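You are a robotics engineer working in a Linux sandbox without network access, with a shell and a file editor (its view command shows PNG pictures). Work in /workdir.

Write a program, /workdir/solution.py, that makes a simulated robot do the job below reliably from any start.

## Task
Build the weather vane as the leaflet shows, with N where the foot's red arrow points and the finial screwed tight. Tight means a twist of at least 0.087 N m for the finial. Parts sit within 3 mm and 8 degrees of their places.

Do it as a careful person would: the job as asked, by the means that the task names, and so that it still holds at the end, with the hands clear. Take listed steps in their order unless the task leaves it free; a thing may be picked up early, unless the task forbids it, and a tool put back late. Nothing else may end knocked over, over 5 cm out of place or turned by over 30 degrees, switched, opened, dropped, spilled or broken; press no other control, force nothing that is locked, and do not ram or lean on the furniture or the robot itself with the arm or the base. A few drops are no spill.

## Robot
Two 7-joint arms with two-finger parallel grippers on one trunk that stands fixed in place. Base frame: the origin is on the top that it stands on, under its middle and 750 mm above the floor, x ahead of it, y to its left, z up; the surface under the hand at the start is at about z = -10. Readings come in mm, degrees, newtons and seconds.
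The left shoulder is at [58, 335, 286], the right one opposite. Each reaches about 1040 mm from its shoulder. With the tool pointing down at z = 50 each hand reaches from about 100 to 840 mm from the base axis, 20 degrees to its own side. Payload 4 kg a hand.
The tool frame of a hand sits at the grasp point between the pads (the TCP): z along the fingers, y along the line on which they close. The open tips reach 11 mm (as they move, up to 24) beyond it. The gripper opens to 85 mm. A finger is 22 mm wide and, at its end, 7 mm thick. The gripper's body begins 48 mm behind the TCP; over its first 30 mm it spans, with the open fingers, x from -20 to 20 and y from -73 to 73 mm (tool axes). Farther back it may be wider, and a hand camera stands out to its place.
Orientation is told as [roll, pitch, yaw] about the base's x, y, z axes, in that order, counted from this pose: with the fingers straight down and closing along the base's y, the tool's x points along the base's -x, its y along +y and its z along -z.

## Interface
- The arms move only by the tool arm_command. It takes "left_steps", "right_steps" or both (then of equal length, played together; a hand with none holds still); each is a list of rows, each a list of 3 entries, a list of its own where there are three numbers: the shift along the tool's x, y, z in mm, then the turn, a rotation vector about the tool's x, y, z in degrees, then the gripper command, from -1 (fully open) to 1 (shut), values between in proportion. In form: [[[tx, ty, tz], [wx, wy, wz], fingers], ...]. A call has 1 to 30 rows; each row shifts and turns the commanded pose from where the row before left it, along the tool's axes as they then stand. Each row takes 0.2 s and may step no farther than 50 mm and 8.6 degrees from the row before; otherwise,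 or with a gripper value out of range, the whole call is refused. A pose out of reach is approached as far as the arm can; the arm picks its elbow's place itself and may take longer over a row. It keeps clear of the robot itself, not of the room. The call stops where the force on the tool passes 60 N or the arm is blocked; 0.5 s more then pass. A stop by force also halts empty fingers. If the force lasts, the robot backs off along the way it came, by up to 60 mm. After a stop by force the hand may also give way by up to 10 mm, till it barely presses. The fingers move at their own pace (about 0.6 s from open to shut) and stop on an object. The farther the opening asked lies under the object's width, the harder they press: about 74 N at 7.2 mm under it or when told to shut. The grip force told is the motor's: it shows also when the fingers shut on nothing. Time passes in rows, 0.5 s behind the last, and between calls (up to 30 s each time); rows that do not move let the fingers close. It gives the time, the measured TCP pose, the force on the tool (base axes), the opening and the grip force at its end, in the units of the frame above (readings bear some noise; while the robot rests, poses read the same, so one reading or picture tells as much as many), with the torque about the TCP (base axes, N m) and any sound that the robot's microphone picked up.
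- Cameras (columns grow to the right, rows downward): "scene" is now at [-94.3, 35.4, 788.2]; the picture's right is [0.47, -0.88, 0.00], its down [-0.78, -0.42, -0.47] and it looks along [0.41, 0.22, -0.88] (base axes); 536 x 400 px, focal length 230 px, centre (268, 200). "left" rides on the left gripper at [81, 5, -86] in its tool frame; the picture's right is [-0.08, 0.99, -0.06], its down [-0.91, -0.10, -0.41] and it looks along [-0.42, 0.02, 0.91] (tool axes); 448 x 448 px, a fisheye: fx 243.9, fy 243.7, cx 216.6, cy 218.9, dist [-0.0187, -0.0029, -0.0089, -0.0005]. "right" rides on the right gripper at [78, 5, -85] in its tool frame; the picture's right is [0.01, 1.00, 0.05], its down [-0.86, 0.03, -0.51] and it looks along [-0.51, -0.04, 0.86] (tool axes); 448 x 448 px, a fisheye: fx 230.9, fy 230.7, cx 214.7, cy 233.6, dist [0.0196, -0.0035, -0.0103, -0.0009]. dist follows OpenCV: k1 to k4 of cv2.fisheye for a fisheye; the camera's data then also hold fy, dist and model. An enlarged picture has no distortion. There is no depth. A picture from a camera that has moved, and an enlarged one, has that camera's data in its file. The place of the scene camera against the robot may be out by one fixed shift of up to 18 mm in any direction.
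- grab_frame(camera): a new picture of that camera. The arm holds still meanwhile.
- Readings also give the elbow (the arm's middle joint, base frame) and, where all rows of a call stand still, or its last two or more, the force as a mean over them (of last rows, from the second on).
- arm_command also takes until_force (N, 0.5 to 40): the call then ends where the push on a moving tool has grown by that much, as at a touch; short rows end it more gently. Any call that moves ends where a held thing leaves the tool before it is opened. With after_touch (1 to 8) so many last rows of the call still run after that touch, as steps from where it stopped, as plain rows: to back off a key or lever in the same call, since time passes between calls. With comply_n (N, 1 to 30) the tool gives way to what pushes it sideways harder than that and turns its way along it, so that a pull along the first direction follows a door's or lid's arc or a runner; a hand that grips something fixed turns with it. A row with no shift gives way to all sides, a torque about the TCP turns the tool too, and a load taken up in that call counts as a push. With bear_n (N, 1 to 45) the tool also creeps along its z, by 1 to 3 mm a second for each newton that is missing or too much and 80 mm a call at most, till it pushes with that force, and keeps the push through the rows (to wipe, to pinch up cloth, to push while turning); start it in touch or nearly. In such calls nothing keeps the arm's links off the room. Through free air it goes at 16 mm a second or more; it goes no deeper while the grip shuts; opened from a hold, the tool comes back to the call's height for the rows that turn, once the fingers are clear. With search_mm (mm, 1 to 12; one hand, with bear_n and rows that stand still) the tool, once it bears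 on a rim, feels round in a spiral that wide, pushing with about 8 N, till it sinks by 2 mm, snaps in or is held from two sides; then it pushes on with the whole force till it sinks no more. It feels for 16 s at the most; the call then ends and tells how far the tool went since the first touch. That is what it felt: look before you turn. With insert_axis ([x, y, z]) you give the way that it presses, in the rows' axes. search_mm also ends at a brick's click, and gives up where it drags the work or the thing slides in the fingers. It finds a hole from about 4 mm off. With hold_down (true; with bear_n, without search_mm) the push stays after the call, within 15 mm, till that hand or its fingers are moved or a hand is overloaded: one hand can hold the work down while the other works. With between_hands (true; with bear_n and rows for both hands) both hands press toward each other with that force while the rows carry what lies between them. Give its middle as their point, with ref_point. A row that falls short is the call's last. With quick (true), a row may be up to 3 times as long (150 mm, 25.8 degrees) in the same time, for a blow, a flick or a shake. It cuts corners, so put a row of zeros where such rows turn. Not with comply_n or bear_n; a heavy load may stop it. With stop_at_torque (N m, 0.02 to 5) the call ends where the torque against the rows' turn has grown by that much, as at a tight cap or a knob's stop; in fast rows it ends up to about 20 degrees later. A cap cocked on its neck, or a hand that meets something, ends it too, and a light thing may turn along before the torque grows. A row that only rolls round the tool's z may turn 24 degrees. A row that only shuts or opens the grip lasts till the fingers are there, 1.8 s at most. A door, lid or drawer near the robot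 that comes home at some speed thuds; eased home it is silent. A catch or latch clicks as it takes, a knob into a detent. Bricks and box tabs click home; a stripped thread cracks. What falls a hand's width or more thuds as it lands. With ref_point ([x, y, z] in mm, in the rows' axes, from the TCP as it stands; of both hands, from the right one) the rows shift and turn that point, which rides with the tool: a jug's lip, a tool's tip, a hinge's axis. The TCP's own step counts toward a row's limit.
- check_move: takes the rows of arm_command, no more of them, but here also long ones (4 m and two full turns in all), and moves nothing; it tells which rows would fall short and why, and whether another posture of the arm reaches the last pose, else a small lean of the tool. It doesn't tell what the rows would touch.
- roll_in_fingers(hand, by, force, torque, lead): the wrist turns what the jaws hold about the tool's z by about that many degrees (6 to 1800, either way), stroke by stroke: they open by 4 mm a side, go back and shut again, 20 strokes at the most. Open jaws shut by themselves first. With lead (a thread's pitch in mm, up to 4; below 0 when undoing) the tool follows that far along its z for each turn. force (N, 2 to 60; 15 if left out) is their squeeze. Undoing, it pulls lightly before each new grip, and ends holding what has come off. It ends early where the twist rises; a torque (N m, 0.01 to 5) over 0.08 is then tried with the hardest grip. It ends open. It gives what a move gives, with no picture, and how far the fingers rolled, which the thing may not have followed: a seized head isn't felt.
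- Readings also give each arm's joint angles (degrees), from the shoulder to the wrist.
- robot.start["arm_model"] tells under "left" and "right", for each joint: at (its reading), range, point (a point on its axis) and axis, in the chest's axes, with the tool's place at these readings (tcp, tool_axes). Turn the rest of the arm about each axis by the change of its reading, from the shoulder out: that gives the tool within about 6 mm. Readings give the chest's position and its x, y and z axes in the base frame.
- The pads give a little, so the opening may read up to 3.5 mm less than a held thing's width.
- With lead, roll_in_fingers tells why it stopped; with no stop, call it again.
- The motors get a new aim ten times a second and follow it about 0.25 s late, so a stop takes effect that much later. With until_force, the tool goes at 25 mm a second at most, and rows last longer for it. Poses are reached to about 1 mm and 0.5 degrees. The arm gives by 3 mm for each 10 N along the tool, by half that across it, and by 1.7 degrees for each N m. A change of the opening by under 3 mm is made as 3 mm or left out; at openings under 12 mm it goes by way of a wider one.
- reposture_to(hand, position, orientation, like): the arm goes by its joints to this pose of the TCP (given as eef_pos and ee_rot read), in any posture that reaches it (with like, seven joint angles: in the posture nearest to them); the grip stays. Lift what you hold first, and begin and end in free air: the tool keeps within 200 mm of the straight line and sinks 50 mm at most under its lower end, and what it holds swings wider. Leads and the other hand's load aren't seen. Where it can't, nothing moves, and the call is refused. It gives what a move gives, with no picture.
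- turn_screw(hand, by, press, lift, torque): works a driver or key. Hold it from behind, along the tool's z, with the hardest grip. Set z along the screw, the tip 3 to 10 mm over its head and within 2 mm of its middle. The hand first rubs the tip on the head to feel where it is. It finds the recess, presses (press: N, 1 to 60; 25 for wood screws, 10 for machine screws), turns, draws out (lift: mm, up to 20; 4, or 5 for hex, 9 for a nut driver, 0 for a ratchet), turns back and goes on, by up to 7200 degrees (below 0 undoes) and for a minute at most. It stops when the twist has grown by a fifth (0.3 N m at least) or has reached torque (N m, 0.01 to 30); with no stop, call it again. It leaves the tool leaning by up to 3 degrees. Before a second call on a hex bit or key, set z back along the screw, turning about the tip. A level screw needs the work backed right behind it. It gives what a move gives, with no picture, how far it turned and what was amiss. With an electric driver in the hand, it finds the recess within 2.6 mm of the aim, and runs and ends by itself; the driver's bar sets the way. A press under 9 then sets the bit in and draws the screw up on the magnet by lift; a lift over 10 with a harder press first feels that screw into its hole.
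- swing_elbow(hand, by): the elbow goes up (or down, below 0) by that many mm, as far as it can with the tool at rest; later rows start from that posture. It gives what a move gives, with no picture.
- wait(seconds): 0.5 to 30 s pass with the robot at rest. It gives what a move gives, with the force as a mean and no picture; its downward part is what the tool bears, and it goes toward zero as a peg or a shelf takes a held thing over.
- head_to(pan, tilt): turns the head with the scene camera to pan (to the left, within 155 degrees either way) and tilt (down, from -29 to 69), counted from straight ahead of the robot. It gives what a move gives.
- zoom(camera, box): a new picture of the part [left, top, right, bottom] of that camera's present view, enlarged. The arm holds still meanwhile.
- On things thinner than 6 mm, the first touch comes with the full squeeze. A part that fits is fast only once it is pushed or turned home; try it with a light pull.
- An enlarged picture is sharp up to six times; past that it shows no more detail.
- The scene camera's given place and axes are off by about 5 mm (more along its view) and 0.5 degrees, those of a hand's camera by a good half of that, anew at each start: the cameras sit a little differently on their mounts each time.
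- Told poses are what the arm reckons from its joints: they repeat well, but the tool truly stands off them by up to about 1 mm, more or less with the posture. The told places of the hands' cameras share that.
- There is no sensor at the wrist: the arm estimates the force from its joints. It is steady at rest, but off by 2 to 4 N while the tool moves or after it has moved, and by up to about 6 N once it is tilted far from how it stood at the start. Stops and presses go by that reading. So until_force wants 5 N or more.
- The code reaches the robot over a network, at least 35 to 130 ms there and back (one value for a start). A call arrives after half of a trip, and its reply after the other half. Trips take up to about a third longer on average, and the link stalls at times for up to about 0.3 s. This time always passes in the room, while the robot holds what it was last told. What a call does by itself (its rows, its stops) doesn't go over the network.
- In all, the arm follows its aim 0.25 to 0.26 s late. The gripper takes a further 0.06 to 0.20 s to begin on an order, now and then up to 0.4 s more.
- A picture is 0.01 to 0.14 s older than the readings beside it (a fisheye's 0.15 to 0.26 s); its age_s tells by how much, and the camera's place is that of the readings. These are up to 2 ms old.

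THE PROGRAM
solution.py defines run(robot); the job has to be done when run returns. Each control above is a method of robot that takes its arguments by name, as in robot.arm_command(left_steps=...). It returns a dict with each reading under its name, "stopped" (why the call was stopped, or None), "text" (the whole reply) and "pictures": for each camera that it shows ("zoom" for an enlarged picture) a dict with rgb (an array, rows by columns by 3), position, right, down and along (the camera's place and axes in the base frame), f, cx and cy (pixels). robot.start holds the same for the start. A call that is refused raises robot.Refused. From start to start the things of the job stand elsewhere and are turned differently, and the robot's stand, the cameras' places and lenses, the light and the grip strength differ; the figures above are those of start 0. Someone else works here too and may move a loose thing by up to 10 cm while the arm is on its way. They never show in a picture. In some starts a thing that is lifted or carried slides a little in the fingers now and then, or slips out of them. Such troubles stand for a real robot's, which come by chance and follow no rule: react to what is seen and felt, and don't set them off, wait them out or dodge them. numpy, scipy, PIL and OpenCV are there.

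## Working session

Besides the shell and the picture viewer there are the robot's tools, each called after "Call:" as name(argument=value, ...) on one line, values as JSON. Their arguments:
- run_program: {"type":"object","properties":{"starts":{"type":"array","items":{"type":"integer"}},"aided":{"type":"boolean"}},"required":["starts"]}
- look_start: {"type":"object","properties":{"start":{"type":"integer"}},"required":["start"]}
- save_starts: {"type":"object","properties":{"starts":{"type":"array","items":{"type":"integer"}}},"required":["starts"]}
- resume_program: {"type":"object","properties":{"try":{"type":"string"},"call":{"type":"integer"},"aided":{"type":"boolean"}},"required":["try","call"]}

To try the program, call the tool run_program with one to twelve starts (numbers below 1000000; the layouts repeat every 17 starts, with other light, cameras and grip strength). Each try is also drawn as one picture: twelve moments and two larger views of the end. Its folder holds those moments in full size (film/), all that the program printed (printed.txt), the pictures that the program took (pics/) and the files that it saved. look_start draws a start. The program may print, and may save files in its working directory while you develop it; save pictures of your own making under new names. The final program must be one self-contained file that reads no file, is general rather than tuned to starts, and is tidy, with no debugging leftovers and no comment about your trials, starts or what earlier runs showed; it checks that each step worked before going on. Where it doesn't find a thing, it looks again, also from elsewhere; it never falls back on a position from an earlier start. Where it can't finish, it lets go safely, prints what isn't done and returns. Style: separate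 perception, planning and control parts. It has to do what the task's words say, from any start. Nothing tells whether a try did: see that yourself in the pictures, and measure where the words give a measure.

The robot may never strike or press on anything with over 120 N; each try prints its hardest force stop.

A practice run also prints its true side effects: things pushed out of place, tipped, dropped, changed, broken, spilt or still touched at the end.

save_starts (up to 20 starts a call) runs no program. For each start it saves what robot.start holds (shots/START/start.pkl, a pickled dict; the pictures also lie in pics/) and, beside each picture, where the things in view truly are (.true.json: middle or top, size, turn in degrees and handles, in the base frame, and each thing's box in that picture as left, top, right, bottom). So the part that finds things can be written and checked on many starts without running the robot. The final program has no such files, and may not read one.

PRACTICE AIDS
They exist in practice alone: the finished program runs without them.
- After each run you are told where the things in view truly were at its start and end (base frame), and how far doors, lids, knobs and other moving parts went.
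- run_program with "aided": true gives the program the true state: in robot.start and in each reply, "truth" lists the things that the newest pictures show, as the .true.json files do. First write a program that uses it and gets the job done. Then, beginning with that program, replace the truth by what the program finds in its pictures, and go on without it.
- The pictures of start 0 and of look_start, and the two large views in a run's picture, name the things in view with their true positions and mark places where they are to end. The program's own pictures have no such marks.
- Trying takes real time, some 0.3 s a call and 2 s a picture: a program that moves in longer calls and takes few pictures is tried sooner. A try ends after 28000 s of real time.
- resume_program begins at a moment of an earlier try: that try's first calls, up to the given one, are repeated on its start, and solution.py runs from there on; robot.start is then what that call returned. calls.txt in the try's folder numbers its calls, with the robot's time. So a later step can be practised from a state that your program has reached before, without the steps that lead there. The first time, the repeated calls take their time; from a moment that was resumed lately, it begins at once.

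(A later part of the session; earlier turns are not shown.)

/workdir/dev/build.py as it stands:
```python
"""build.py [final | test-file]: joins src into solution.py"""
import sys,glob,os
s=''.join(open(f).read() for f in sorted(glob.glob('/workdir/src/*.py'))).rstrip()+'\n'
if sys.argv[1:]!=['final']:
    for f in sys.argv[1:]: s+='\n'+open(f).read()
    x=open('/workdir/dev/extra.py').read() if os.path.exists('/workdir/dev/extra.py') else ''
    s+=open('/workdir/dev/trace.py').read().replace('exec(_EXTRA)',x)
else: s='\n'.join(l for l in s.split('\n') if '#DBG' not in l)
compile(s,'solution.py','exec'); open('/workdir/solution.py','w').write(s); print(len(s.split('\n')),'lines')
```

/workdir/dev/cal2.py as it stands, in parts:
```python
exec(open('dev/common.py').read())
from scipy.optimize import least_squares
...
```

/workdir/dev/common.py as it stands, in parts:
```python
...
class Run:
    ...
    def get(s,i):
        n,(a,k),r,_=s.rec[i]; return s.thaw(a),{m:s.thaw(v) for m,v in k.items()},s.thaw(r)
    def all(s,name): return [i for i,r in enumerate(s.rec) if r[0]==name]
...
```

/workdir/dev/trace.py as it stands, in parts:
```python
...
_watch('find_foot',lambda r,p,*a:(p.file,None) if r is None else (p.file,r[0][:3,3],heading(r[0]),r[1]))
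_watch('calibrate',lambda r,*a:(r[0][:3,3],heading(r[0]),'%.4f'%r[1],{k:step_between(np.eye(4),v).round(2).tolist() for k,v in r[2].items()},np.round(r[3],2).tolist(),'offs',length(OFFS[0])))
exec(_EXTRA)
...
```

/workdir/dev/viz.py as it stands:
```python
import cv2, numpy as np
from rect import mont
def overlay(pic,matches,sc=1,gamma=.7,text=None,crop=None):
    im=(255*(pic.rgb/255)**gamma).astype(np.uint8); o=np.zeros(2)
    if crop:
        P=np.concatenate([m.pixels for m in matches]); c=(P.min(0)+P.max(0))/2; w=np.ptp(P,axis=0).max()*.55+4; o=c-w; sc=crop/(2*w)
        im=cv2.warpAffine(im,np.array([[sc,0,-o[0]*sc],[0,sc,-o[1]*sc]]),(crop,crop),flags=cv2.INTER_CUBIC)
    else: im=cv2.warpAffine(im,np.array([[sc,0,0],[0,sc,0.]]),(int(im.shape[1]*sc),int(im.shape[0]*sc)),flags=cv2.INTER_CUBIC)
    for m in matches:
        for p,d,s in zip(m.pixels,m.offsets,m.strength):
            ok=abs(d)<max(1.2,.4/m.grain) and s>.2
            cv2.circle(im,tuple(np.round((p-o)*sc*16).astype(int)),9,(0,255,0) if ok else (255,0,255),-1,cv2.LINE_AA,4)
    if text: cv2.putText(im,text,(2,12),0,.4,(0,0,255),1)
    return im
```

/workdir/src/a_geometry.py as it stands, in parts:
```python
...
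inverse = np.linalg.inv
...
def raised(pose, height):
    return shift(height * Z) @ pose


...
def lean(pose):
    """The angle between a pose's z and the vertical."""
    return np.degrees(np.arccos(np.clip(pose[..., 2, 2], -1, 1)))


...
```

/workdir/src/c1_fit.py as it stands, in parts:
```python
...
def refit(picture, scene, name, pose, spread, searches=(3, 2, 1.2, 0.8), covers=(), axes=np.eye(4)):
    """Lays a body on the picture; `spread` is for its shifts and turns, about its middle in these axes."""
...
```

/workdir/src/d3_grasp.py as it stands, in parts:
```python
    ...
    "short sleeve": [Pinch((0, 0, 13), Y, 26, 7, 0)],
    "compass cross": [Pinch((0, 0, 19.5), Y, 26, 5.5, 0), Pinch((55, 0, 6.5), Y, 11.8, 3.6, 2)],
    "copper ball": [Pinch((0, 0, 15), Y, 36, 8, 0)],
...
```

View /tmp/m.png

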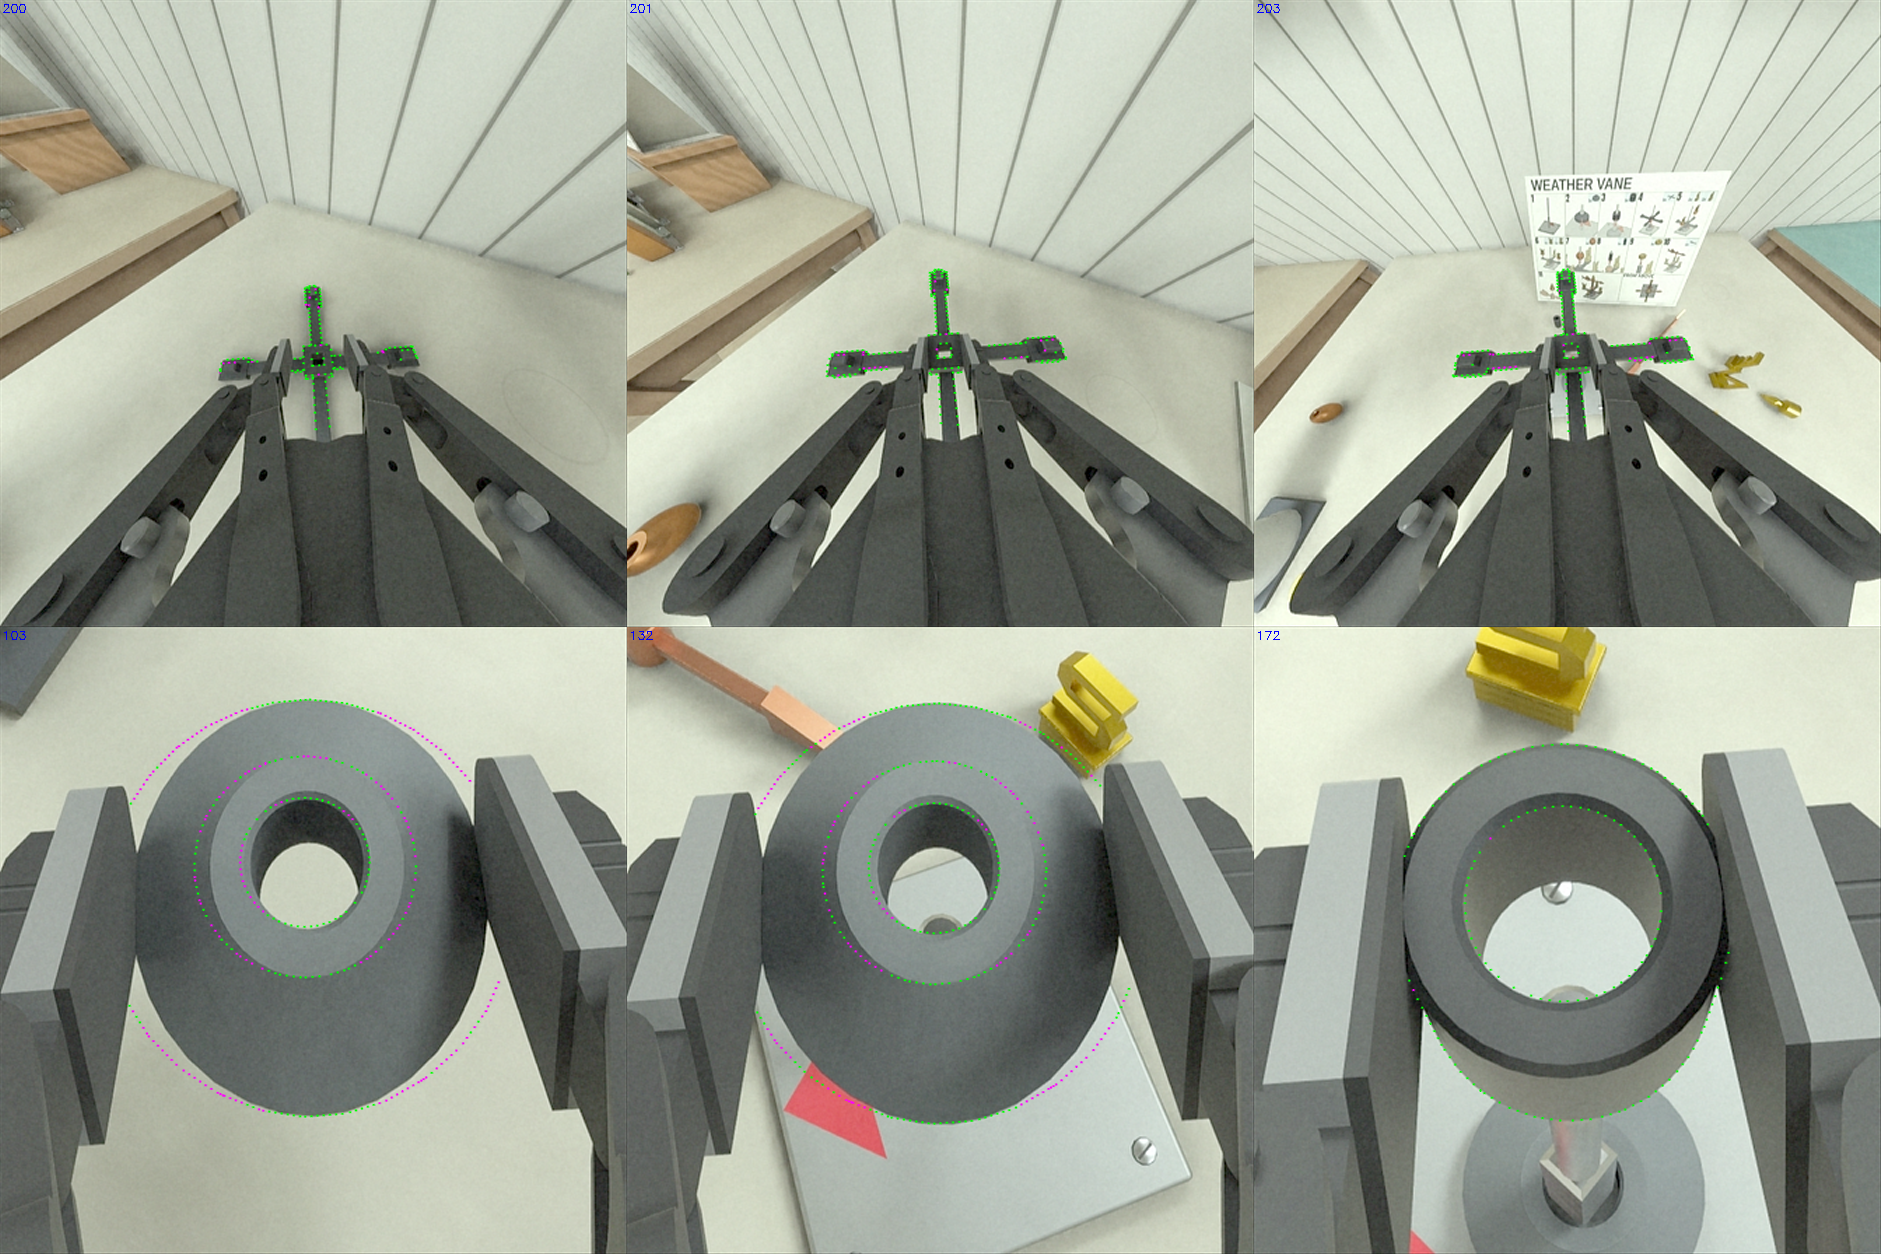

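```bash
cd /workdir && cat > /tmp/a.py <<'E'
exec(open('dev/common.py').read())
r=Run('runs/017_start4')
(views,foot,sp),_,res=r.get(r.all('calibrate')[-1]); print([(round(p.focal[0]),*p.centre.round()) for _,p in views[:9]].__repr__().replace('np.float64',''))
for i in r.all('refit'):
    (p,sc,n,pose,sp,*_),k,res=r.get(i)
    if i in(100,101,102,103,176,177,201): print(i,n,p.focal,p.centre)
    if n=='compass cross' and 'axes' in k and i>200:
        f=max((refit(p,sc,n,raised(pose,dz),(5,5,5,2,2,2),(6,4,3,2,2,1.2,.8,.8)) for dz in(0,-5,-10)),key=lambda f:f.support); H=inverse(k['axes'])@f.pose; print(i,H[:3,3],round(lean(H),1),round(f.support,2),(inverse(k['axes'])@res.pose)[:3,3],round(res.support,2))
print(open(r.files[122].replace('.png','.json')).read().replace('\n','').replace(' ',''))
E
python3 /tmp/a.py
```

```text
[(782, (219.0), (346.0)), (314, (252.0), (297.0)), (404, (521.0), (314.0)), (257, (244.0), (318.0)), (325, (-33.0), (349.0)), (279, (222.0), (320.0)), (407, (-76.0), (354.0)), (555, (575.0), (341.0)), (1336, (192.0), (449.0))]
101 rain cone [879.1 879.1] [ 187.6 -147.8]
102 rain cone [668.2 668.2] [195.8 -35.8]
103 rain cone [635.9 635.9] [199.9   1.7]
176 compass cross [238.1 238.1] [201.3  37.1]
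177 compass cross [104.5 104.5] [223.3 223.3]
201 compass cross [104.5 104.5] [223.3 223.3]
201 [-22.56   0.64  31.55] 126.0 0.91 [-22.23   0.17  30.99] 0.89
203 [-22.46   0.72  31.92] 126.1 0.9 [-22.09   0.34  31.36] 0.88
206 [-27.52   0.24  34.03] 125.0 0.84 [-23.38   0.31  30.42] 0.76
209 [-26.99   0.66  31.86] 124.9 0.82 [-24.31   0.37  29.66] 0.74
212 [-26.96   0.62  31.96] 123.8 0.83 [-24.64   0.42  29.47] 0.73
215 [-27.34   0.66  32.16] 123.2 0.87 [-24.84   0.46  29.48] 0.77
218 [-27.36   0.77  32.31] 123.2 0.85 [-24.85   0.52  29.67] 0.77
221 [-27.24   0.71  31.49] 123.1 0.81 [-25.26   0.56  29.44] 0.77
224 [-30.22   0.83  33.48] 122.5 0.87 [-25.83   0.61  29.12] 0.77
227 [-29.35   0.5   32.42] 122.2 0.83 [-26.16   0.61  28.99] 0.76
230 [-35.28   0.75  32.54] 122.2 0.86 [-26.69   0.61  28.61] 0.53
{"position":[492.2,236.2,224.6],"right":[0.622,-0.7816,-0.045],"down":[-0.6929,-0.5227,-0.4965],"along":[0.3646,0.3401,-0.8669],"f":104.5,"cx":223.8,"cy":223.8,"age_s":0.211}
```

```bash
cd /workdir && python3 dev/build.py && wc -l src/*.py dev/*.py && cat src/a_geometry.py src/b1_shapes.py src/b2_scene.py
```

```text
1687 lines
   138 src/a_geometry.py
   198 src/b1_shapes.py
    92 src/b2_scene.py
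   165 src/c1_fit.py
   169 src/c2_find.py
   189 src/d1_kinematics.py
    39 src/d2_plan.py
   178 src/d3_grasp.py
   151 src/e1_control.py
   154 src/f1_lookout.py
   143 src/f2_fitter.py
     9 dev/build.py
    78 dev/bundle.py
    25 dev/cal2.py
    52 dev/common.py
     9 dev/ed.py
    42 dev/explore.py
     7 dev/extra.py
    65 dev/lib0.py
    11 dev/mont.py
    14 dev/plan_all.py
    41 dev/rect.py
     8 dev/t_survey.py
     5 dev/t_x.py
    63 dev/trace.py
    14 dev/viz.py
  2059 total
"""Builds the weather vane of the leaflet with two arms and their hand cameras.

Lengths are in mm, angles in degrees, poses are 4 x 4 matrices in the base frame.
The file has these parts: geometry, shapes, the scene, perception, planning, control and the job.
"""
import heapq
import itertools
from collections import namedtuple
from contextlib import suppress
from copy import copy
from functools import lru_cache

import cv2
import numpy as np
from scipy.spatial import ConvexHull
from scipy.spatial.transform import Rotation

# =============================================================================
# Geometry
# =============================================================================

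X, Y, Z = np.eye(3)
TOOL_DOWN = np.diag([-1.0, 1.0, -1.0, 1.0])
inverse = np.linalg.inv


def length(vectors):
    return np.sqrt(np.einsum("...i,...i", vectors, vectors))


def unit(vectors):
    return vectors / np.maximum(length(vectors), 1e-9)[..., None]


def turn(axis, degrees):
    """The pose (or poses) turned about a unit axis through the origin."""
    angle = np.radians(degrees)[..., None, None]
    cross = np.zeros((4, 4))
    cross[:3, :3] = [[0, -axis[2], axis[1]], [axis[2], 0, -axis[0]], [-axis[1], axis[0], 0]]
    return np.eye(4) + np.sin(angle) * cross + (1 - np.cos(angle)) * (cross @ cross)


def shift(offset):
    """The pose (or poses) shifted by an offset."""
    offset = np.asarray(offset, float)
    pose = np.tile(np.eye(4), offset.shape[:-1] + (1, 1))
    pose[..., :3, 3] = offset
    return pose


def placed(pose, points):
    """Points given in a pose's axes, told in the axes that the pose is given in."""
    return points @ np.swapaxes(pose[..., :3, :3], -1, -2) + pose[..., None, :3, 3]


def nudged(pose, step):
    """The pose shifted by step[:3] and turned about its own origin by the vector step[3:]."""
    result = pose.copy()
    result[:3, :3] = Rotation.from_rotvec(step[3:6], degrees=True).as_matrix() @ pose[:3, :3]
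    result[:3, 3] += step[:3]
    return result


def step_between(start, end):
    """The step that nudges one pose (or each of many) onto another."""
    rotation = end[..., :3, :3] @ np.swapaxes(start[..., :3, :3], -1, -2)
    return np.concatenate([end[..., :3, 3] - start[..., :3, 3],
                           Rotation.from_matrix(rotation).as_rotvec(degrees=True)], -1)


def between(start, end, stride, swing):
    """Poses along the straight way to `end`, at most `stride` and `swing` apart."""
    step = step_between(start, end)
    count = int(max(1, np.ceil(length(step[:3]) / stride), np.ceil(length(step[3:]) / swing)))
    return [nudged(start, step * (i + 1) / count) for i in range(count)]


def raised(pose, height):
    return shift(height * Z) @ pose


def heading(pose):
    return np.degrees(np.arctan2(pose[1, 0], pose[0, 0]))


def lean(pose):
    """The angle between a pose's z and the vertical."""
    return np.degrees(np.arccos(np.clip(pose[..., 2, 2], -1, 1)))


Solid = namedtuple("Solid", "pose half radius")   # a box, grown by a radius in its x and y


def rod(start, end, radius, overhang=0.0):
    start, end = np.asarray(start, float), np.asarray(end, float)
    pose = shift((start + end) / 2)
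    pose[:3, :3] = Rotation.align_vectors(unit(end - start), Z)[0].as_matrix()
    return Solid(pose, (length(end - start) / 2 + overhang) * Z, radius)


def box(pose, low, high, radius=0.0):
    low, high = np.asarray(low, float), np.asarray(high, float)
    return Solid(pose @ shift((low + high) / 2), (high - low) / 2 - radius * (X + Y), radius)


def distance(points, solid):
    over = np.maximum(np.abs((points - solid.pose[:3, 3]) @ solid.pose[:3, :3]) - solid.half, 0)
    return np.sqrt(np.maximum(length(over[..., :2]) - solid.radius, 0) ** 2 + over[..., 2] ** 2)


def clearance(centres, radii, solids):
    """How far each set of spheres keeps from the solids, up to 40 mm; centres is (sets, spheres, 3)."""
    result = np.full(len(centres), 40.0)
    middle = (centres.min(1) + centres.max(1)) / 2
    spread = (length(centres - middle[:, None]) + radii).max(1)
    for solid in solids:
        near = distance(middle, solid) - spread < result
        if near.any():
            result[near] = np.minimum(result[near], (distance(centres[near], solid) - radii).min(1))
    return result


def obstructed(eyes, points, solids, margin):
    """Which lines from the eye (or eyes) to the points pass within the margin of a solid."""
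    eyes, points = np.broadcast_arrays(eyes, points)
    result = np.zeros(len(points), bool)
    for solid in solids:
        off_line = length(np.cross(solid.pose[:3, 3] - points, unit(eyes - points)))
        near = np.flatnonzero(~result & (off_line < length(solid.half) + solid.radius + margin))
        nearest, stride = (eyes[near] + points[near]) / 2, (eyes[near] - points[near]) / 4
        for _ in range(8):
            gap = distance(nearest, solid)
            result[near] |= gap < margin
            falls = distance(nearest + stride / 50, solid) < gap
            nearest, stride = nearest + np.where(falls[:, None], stride, -stride), stride / 2
    return result


# =============================================================================
# Shapes
# =============================================================================

class Shape:
    """A body made of convex pieces, with closed lines (rims of holes, paint) marked on it.

    Edges below the height `shade` are lost in the body's own shadow.
    """

    def __init__(self, pieces, marks=(), shade=-1.0):
        self.pieces, self.marks, self.shade = [np.asarray(p, float) for p in pieces], list(marks), shade
        self.corners = np.concatenate(self.pieces)
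        self.middle = (self.corners.min(0) + self.corners.max(0)) / 2
        self.radius = length(self.corners - self.middle).max()
        planes, ends, sides, owners = [], [], [], []
        for index, piece in enumerate(self.pieces):
            hull = ConvexHull(piece)
            planes.append(np.unique(hull.equations.round(5), axis=0))
            for face, corner in np.ndindex(len(hull.simplices), 3):
                other = hull.neighbors[face, corner]
                normals = hull.equations[[face, other], :3]
                if face < other and normals[0] @ normals[1] < 0.9999:
                    ends.append(piece[np.delete(hull.simplices[face], corner)])
                    sides.append(normals)
                    owners.append(index)
        for line, normal in self.marks:
            ends += list(zip(line, np.roll(line, 1, 0)))
            sides += [(normal, normal)] * len(line)
            owners += [-1] * len(line)
        self.planes, self.first_planes = np.concatenate(planes), np.cumsum([0] + [len(p) for p in planes[:-1]])
        self.ends, self.sides, self.owners = np.array(ends), np.array(sides), np.array(owners)
        self.sharp = ((self.sides[:, 0] * self.sides[:, 1]).sum(1) < 0.5) | (self.owners < 0)

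    def scaled(self, scale):
        return Shape([p * scale for p in self.pieces], [(line * scale, n) for line, n in self.marks], self.shade)

    def hides(self, points, eye):
        """Which of the points lie behind or within the body, seen from the eye."""
        at_point = points @ self.planes[:, :3].T + self.planes[:, 3] + 0.02
        at_eye = self.planes[:, :3] @ eye + self.planes[:, 3] + 0.02
        crossing = at_point / (at_point - at_eye + 1e-12)
        enter = np.where(at_point > 0, np.where(at_eye > 0, 2, crossing), 0)
        leave = np.where((at_point <= 0) & (at_eye > 0), crossing, 1)
        return (np.maximum.reduceat(enter, self.first_planes, 1)
                < np.minimum.reduceat(leave, self.first_planes, 1)).any(1)

    def edges(self, eye, spacing):
        """Points along the edges that show from the eye, their directions, and which are outline."""
        facing = (self.sides * (eye - self.ends[:, :1])).sum(2) > 0
        outline = facing[:, 0] != facing[:, 1]
        shown = np.flatnonzero(outline | (self.sharp & facing.all(1)))
        spans = self.ends[shown, 1] - self.ends[shown, 0]
        run = np.append(0, np.cumsum(length(np.cross(spans, unit(eye - self.middle)))))
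        where = np.interp(np.arange(spacing / 2, run[-1], spacing), run, range(len(run)))
        edge, share = where.astype(int), where[:, None] % 1
        points, owners = self.ends[shown[edge], 0] + share * spans[edge], self.owners[shown[edge]]
        within = np.maximum.reduceat(points @ self.planes[:, :3].T + self.planes[:, 3], self.first_planes, 1) < 0.01
        keep = ((within.sum(1) < 2) | (owners < 0)) & (points[:, 2] > self.shade) & ~self.hides(points, eye)
        return points[keep], unit(spans[edge])[keep], outline[shown[edge]][keep]


def block(xs, ys, zs):
    return np.array(list(itertools.product(xs, ys, zs)), float)


def slab(outline, thickness):
    """A convex outline in x and z, made thick along y."""
    return np.array([(x, y, z) for x, z in outline for y in (-thickness / 2, thickness / 2)], float)


def circle(radius, z, count=32):
    angles = (np.arange(count) + 0.5) * 2 * np.pi / count
    return np.column_stack([radius * np.cos(angles), radius * np.sin(angles), np.full(count, z)])


def lathe(*profile):
    return np.concatenate([circle(radius, z) for radius, z in profile])


def bore(radius, height, count=32):
    return [(circle(radius, height, count), Z), (circle(radius, 0, count), -Z)]


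def tube(radius, height, bevel=0.7):
    return lathe((radius - bevel, 0), (radius, bevel), (radius, height - bevel), (radius - bevel, height))


def letter(*strokes):
    return Shape([block((-14, 14), (-9.9, 9.9), (0, 12.3)), block((-15.9, 15.9), (-9.9, 9.9), (12.3, 16))]
                 + [slab(stroke, 8) for stroke in strokes])


def bar(left, right, low, high):
    return list(itertools.product((left, right), (low, high)))


def fourfold(*pieces):
    return [placed(turn(Z, angle), piece) for angle in (0, 90, 180, 270) for piece in pieces]


PLATE, SQUARE_TOP, THREAD_FOOT, SPINDLE_TOP = 8.0, 73.0, 184.0, 194.3
TENON_RADIUS, TENON_FOOT, TENON_TOP = 85.0, 10.0, 21.0
FOOT_PLATE = np.concatenate([block((-60, 60), (-60, 60), (1.3, PLATE - 1.3)), block((-58.7, 58.7), (-58.7, 58.7), (0, PLATE))])
ARROW = np.array([(-24, 30, PLATE), (24, 30, PLATE), (0, 58, PLATE)])

# The kit at its nominal size; the size of the kit at hand is measured on its foot.
# The foot's y points north. A letter reads along its x.
SHAPES = {
    "plate": Shape([FOOT_PLATE]),
    "foot": Shape([FOOT_PLATE, block((-5, 5), (-5, 5), (PLATE, SQUARE_TOP)), lathe((4, SQUARE_TOP), (4, THREAD_FOOT)),
                   lathe((3.7, THREAD_FOOT), (3.7, SPINDLE_TOP - 1.3), (2.9, SPINDLE_TOP))], [(ARROW, Z)], 5),
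    "rain cone": Shape([lathe((26, 0), (26, 9), (13, 20))], bore(7.6, 20) + [(circle(13, 20), Z)]),
    "short sleeve": Shape([tube(13, 22)], bore(7.5, 22)),
    "compass cross": Shape([block((-13, 13), (-13, 13), (0, 26))] + fourfold(
        block((13, 71.2), (-5.8, 5.8), (0.2, TENON_FOOT)), block((71.2, 98.9), (-9.8, 9.8), (0.2, TENON_FOOT)),
        np.concatenate([block((78, 92), (-4, 4), (TENON_FOOT, TENON_TOP - 1)),
                        block((79, 91), (-3, 3), (TENON_TOP,))])), bore(7.6, 26, 4)),
    "N": letter(bar(-16, -9, 16, 56), bar(9, 16, 16, 56), [(-9, 44), (-9, 56), (9, 28), (9, 16)]),
    "E": letter(bar(-15, -8, 16, 56), bar(-8, 15, 16, 23), bar(-8, 10, 32.5, 39.5), bar(-8, 15, 49, 56)),
    "S": letter(*[[(s * x, 36 + s * z) for x, z in stroke] for s in (1, -1) for stroke in (
        [(-15, 13), (-9, 20), (15, 20), (15, 13)], bar(-15, -8, 3.5, 13))],
        [(-15, 39.5), (9, 39.5), (15, 32.5), (-9, 32.5)]),
    "W": letter(*[[(s * x, z) for x, z in stroke] for s in (1, -1) for stroke in (
        [(5, 16), (12, 16), (20, 56), (13.5, 56)], [(0, 33), (5, 16), (7.76, 29), (3.3, 46), (0, 46)])]),
    "copper ball": Shape([lathe(*[(np.sqrt(18 ** 2 - z ** 2), z + 15) for z in np.linspace(-15, 15, 9)])],
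                         bore(4.55, 30) + bore(9.95, 30)),
    "long sleeve": Shape([tube(9, 40)], bore(4.55, 40)),
    "bearing ring": Shape([tube(14, 10)], bore(4.55, 10)),
    "fish vane": Shape([tube(11, 26), block((-30, 70), (-3.6, 3.6), (9.3, 16.5)),
                        slab([(70, 0), (70, 26), (110, 13)], 10),
                        slab([(-94, 13), (-72, 3), (-50, 0), (-34, 3), (-26, 14), (-34, 29), (-74, 30), (-94, 19)], 2),
                        slab([(-74, 30), (-66, 46), (-34, 29)], 2),
                        slab([(-94, 19), (-112, 36), (-106, 16), (-94, 16)], 2),
                        slab([(-94, 13), (-112, 0), (-106, 16), (-94, 16)], 2)], bore(4.55, 26)),
    "finial": Shape([lathe((13.2, 0), (14, 0.8), (14, 13.6), (7, 18)),
                     lathe((7, 18), (9.8, 25), (8.8, 27.7), (2, 42))], [(circle(4.4, 0), -Z)]),
}
LETTERS = ("N", "E", "S", "W")
TUBES = ("short sleeve", "copper ball", "long sleeve", "bearing ring")
ROUND = TUBES + ("rain cone", "finial")
GREY = ("rain cone", "short sleeve", "compass cross", "long sleeve")

# The leaflet's steps in their order: the part, what carries it, and its place on that.
STEPS = {
    "rain cone": ("foot", shift(8 * Z)),
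    "short sleeve": ("foot", shift(28 * Z)),
    "compass cross": ("foot", shift(50 * Z)),
    "S": ("compass cross", shift((0, -TENON_RADIUS, TENON_FOOT)) @ turn(Z, 90)),
    "N": ("compass cross", shift((0, TENON_RADIUS, TENON_FOOT)) @ turn(Z, 90)),
    "W": ("compass cross", shift((-TENON_RADIUS, 0, TENON_FOOT))),
    "E": ("compass cross", shift((TENON_RADIUS, 0, TENON_FOOT))),
    "copper ball": ("foot", shift(76 * Z)),
    "long sleeve": ("foot", shift(106 * Z)),
    "bearing ring": ("foot", shift(146 * Z)),
    "fish vane": ("foot", shift(156 * Z)),
    "finial": ("foot", shift(THREAD_FOOT * Z)),
}


def symmetries(name):
    """The turns that leave a part as it was."""
    stride = 15 if name in ROUND else {"plate": 90, "compass cross": 90, "W": 180}.get(name, 360)
    return turn(Z, np.arange(0, 360, stride))


def resting_turns(name):
    """The ways in which a part can rest on the table, the usual one first."""
    if name in LETTERS:
        edge = {"N": 90, "W": 84}.get(name, 91)
        return [np.eye(4), turn(X, 98.5), turn(X, -98.5), turn(Y, edge), turn(Y, -edge), turn(X, 180)]
    if name in TUBES:
        return [np.eye(4), turn(Y, 90)]
    if name == "finial":
        return [turn(Y, 109), np.eye(4)]
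    return [np.eye(4)] + {"fish vane": [turn(X, 90), turn(X, -90)], "rain cone": [turn(Y, 180), turn(Y, 90)],
                          "compass cross": [turn(Y, 180)]}.get(name, [])


def tip_reach(gap):
    """How far the fingertips stand beyond the TCP at this opening."""
    return np.sqrt(57.15 ** 2 - (gap / 2 - 4.9) ** 2) - 32.3


@lru_cache(maxsize=None)
def hand_shape(gap):
    """The hand, a little larger than life: what it may hide from a camera."""
    tip, side = tip_reach(gap), gap / 2
    knuckle = [(x, y + dy, z + dz) for x in (-20, 20) for y, z in ((12.7, -77), (side + 7.8, tip - 45))
               for dy, dz, _ in circle(7, 0, 8)]
    half = [np.concatenate([block((-11.7, 11.7), (side - 0.7, side + 8.3), (tip, tip - 39)),
                            block((-9, 9), (side + 15,), (tip - 12, tip - 45))]), np.array(knuckle),
            np.concatenate([block((-15, 15), (side + 8, side + 34), (tip - 41, tip - 52)),
                            block((-15, 15), (20, 58 + side * 0.4), (-75, -100))])]
    return Shape(half + [piece * [1, -1, 1] for piece in half] + [
        block((-19, 19), (-40, 40), (-51, -105)), block((-38, 38), (-38, 38), (-66, -150))])


# =============================================================================
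# The scene
# =============================================================================

MAST = [rod((0, 0, -20), (0, 0, 71), 50), rod((0, 0, 71), (0, 0, 88), 33), box(np.eye(4), (-107, -27, 87), (71, 27, 108), 4),
        rod((-80, 0, 95), (-80, 0, 126), 35), rod((0, 0, 107), (-163, 0, 735), 20), rod((-150, 0, 740), (-150, 0, 950), 105)]
# The foot is screwed to the table. In its axes: the table top, the wall with its sill, and the next tables.
TABLE = box(np.eye(4), (-700, -360, -100), (700, 475, 100))
ROOM = [box(np.eye(4), (-2000, 490, -100), (2000, 900, 2000)), box(np.eye(4), (-2000, 420, 440), (2000, 900, 525)),
        box(np.eye(4), (-2000, -1000, -100), (-850, 900, 300)), box(np.eye(4), (850, -1000, -100), (2000, 900, 300))]
PAGE_LEAN, PAGE_HALF_WIDTH, PAGE_HEIGHT = 30.0, 199.0, 287.0

Leaflet = namedtuple("Leaflet", "pose size doubt")   # the pose is that of the middle of the page's lower edge


class Scene:
    """What is known of the table and of the things on it."""

    def __init__(self):
        self.table = -5.0
        self.scale, self.shapes = 1.0, SHAPES
        self.poses = {}
        self.last_seen = {}   # the poses of parts that have since been taken or lost
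        self.mounted = []
        self.leaflet = None

    def resize(self, scale):
        self.scale, self.shapes = scale, {name: shape.scaled(scale) for name, shape in SHAPES.items()}

    def remove(self, name):
        self.last_seen[name] = self.poses.pop(name)

    def middle(self, name, pose=None):
        return placed(self.poses[name] if pose is None else pose, self.shapes[name].middle[None])[0]

    def resting(self, name, rotation, spot):
        """The pose of a part that rests, turned like this, with its middle over the spot."""
        shape = self.shapes[name]
        offset = spot[:2] - self.middle(name, rotation)[:2]
        return shift((*offset, self.table - placed(rotation, shape.corners)[:, 2].min())) @ rotation

    def goal(self, name):
        carrier, place = STEPS[name]
        return self.poses[carrier] @ shift((self.scale - 1) * place[:3, 3]) @ place

    def loose_parts(self, point, reach):
        """The parts not yet mounted that come within reach of a point, seen from above; the nearest first."""
        gaps = {name: length((self.middle(name) - point)[:2]) - self.shapes[name].radius
                for name in self.poses if name in STEPS and name not in self.mounted}
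        return sorted((name for name in gaps if gaps[name] < reach), key=gaps.get)

    def covers(self, *but):
        return [(self.shapes[name], pose) for name, pose in self.poses.items() if name not in but]

    def on_table(self, points, margin=0):
        local = placed(inverse(self.poses["foot"] @ TABLE.pose), points)
        return (np.abs(local) < TABLE.half - margin)[..., :2].all(-1)

    def solids_of(self, name, pose):
        pieces = self.shapes[name].pieces
        if name in LETTERS:
            pieces = [np.concatenate(pieces[:2]), np.concatenate(pieces[2:])]
        solids = []
        for piece in pieces:
            low, high = piece.min(0), piece.max(0)
            is_round = length(piece[:, :2]).max() < 1.02 * high[:2].min()
            solids.append(box(pose, low, high, high[:2].min() * is_round))
        return solids

    def fixtures(self):
        """The mast, the room and the leaflet, as far as they are known."""
        solids = list(MAST)
        if "foot" in self.poses:
            solids += [solid._replace(pose=self.poses["foot"] @ solid.pose) for solid in ROOM]
        if self.leaflet is not None:
            (stand, size, doubt), side = self.leaflet, PAGE_HALF_WIDTH
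            solids += [box(stand @ pose, np.multiply(low, size) - doubt, np.multiply(high, size) + doubt)
                       for pose, low, high in ((turn(X, -PAGE_LEAN), (-side, 0, 0), (side, 5, PAGE_HEIGHT)),
                                               (np.eye(4), (-side, 60, 0), (side, 182, 104)),
                                               (np.eye(4), (-side, 115, 0), (side, 170, 200)))]
        return solids

    def vane(self, *but):
        """The solids of the foot and of what is mounted on it."""
        return [solid for name in ["foot"] + self.mounted if name not in but
                for solid in self.solids_of(name, self.poses[name])]

    def solids(self, *but):
        return self.fixtures() + [solid for name, pose in self.poses.items() if name not in but
                                  for solid in self.solids_of(name, pose)]
```

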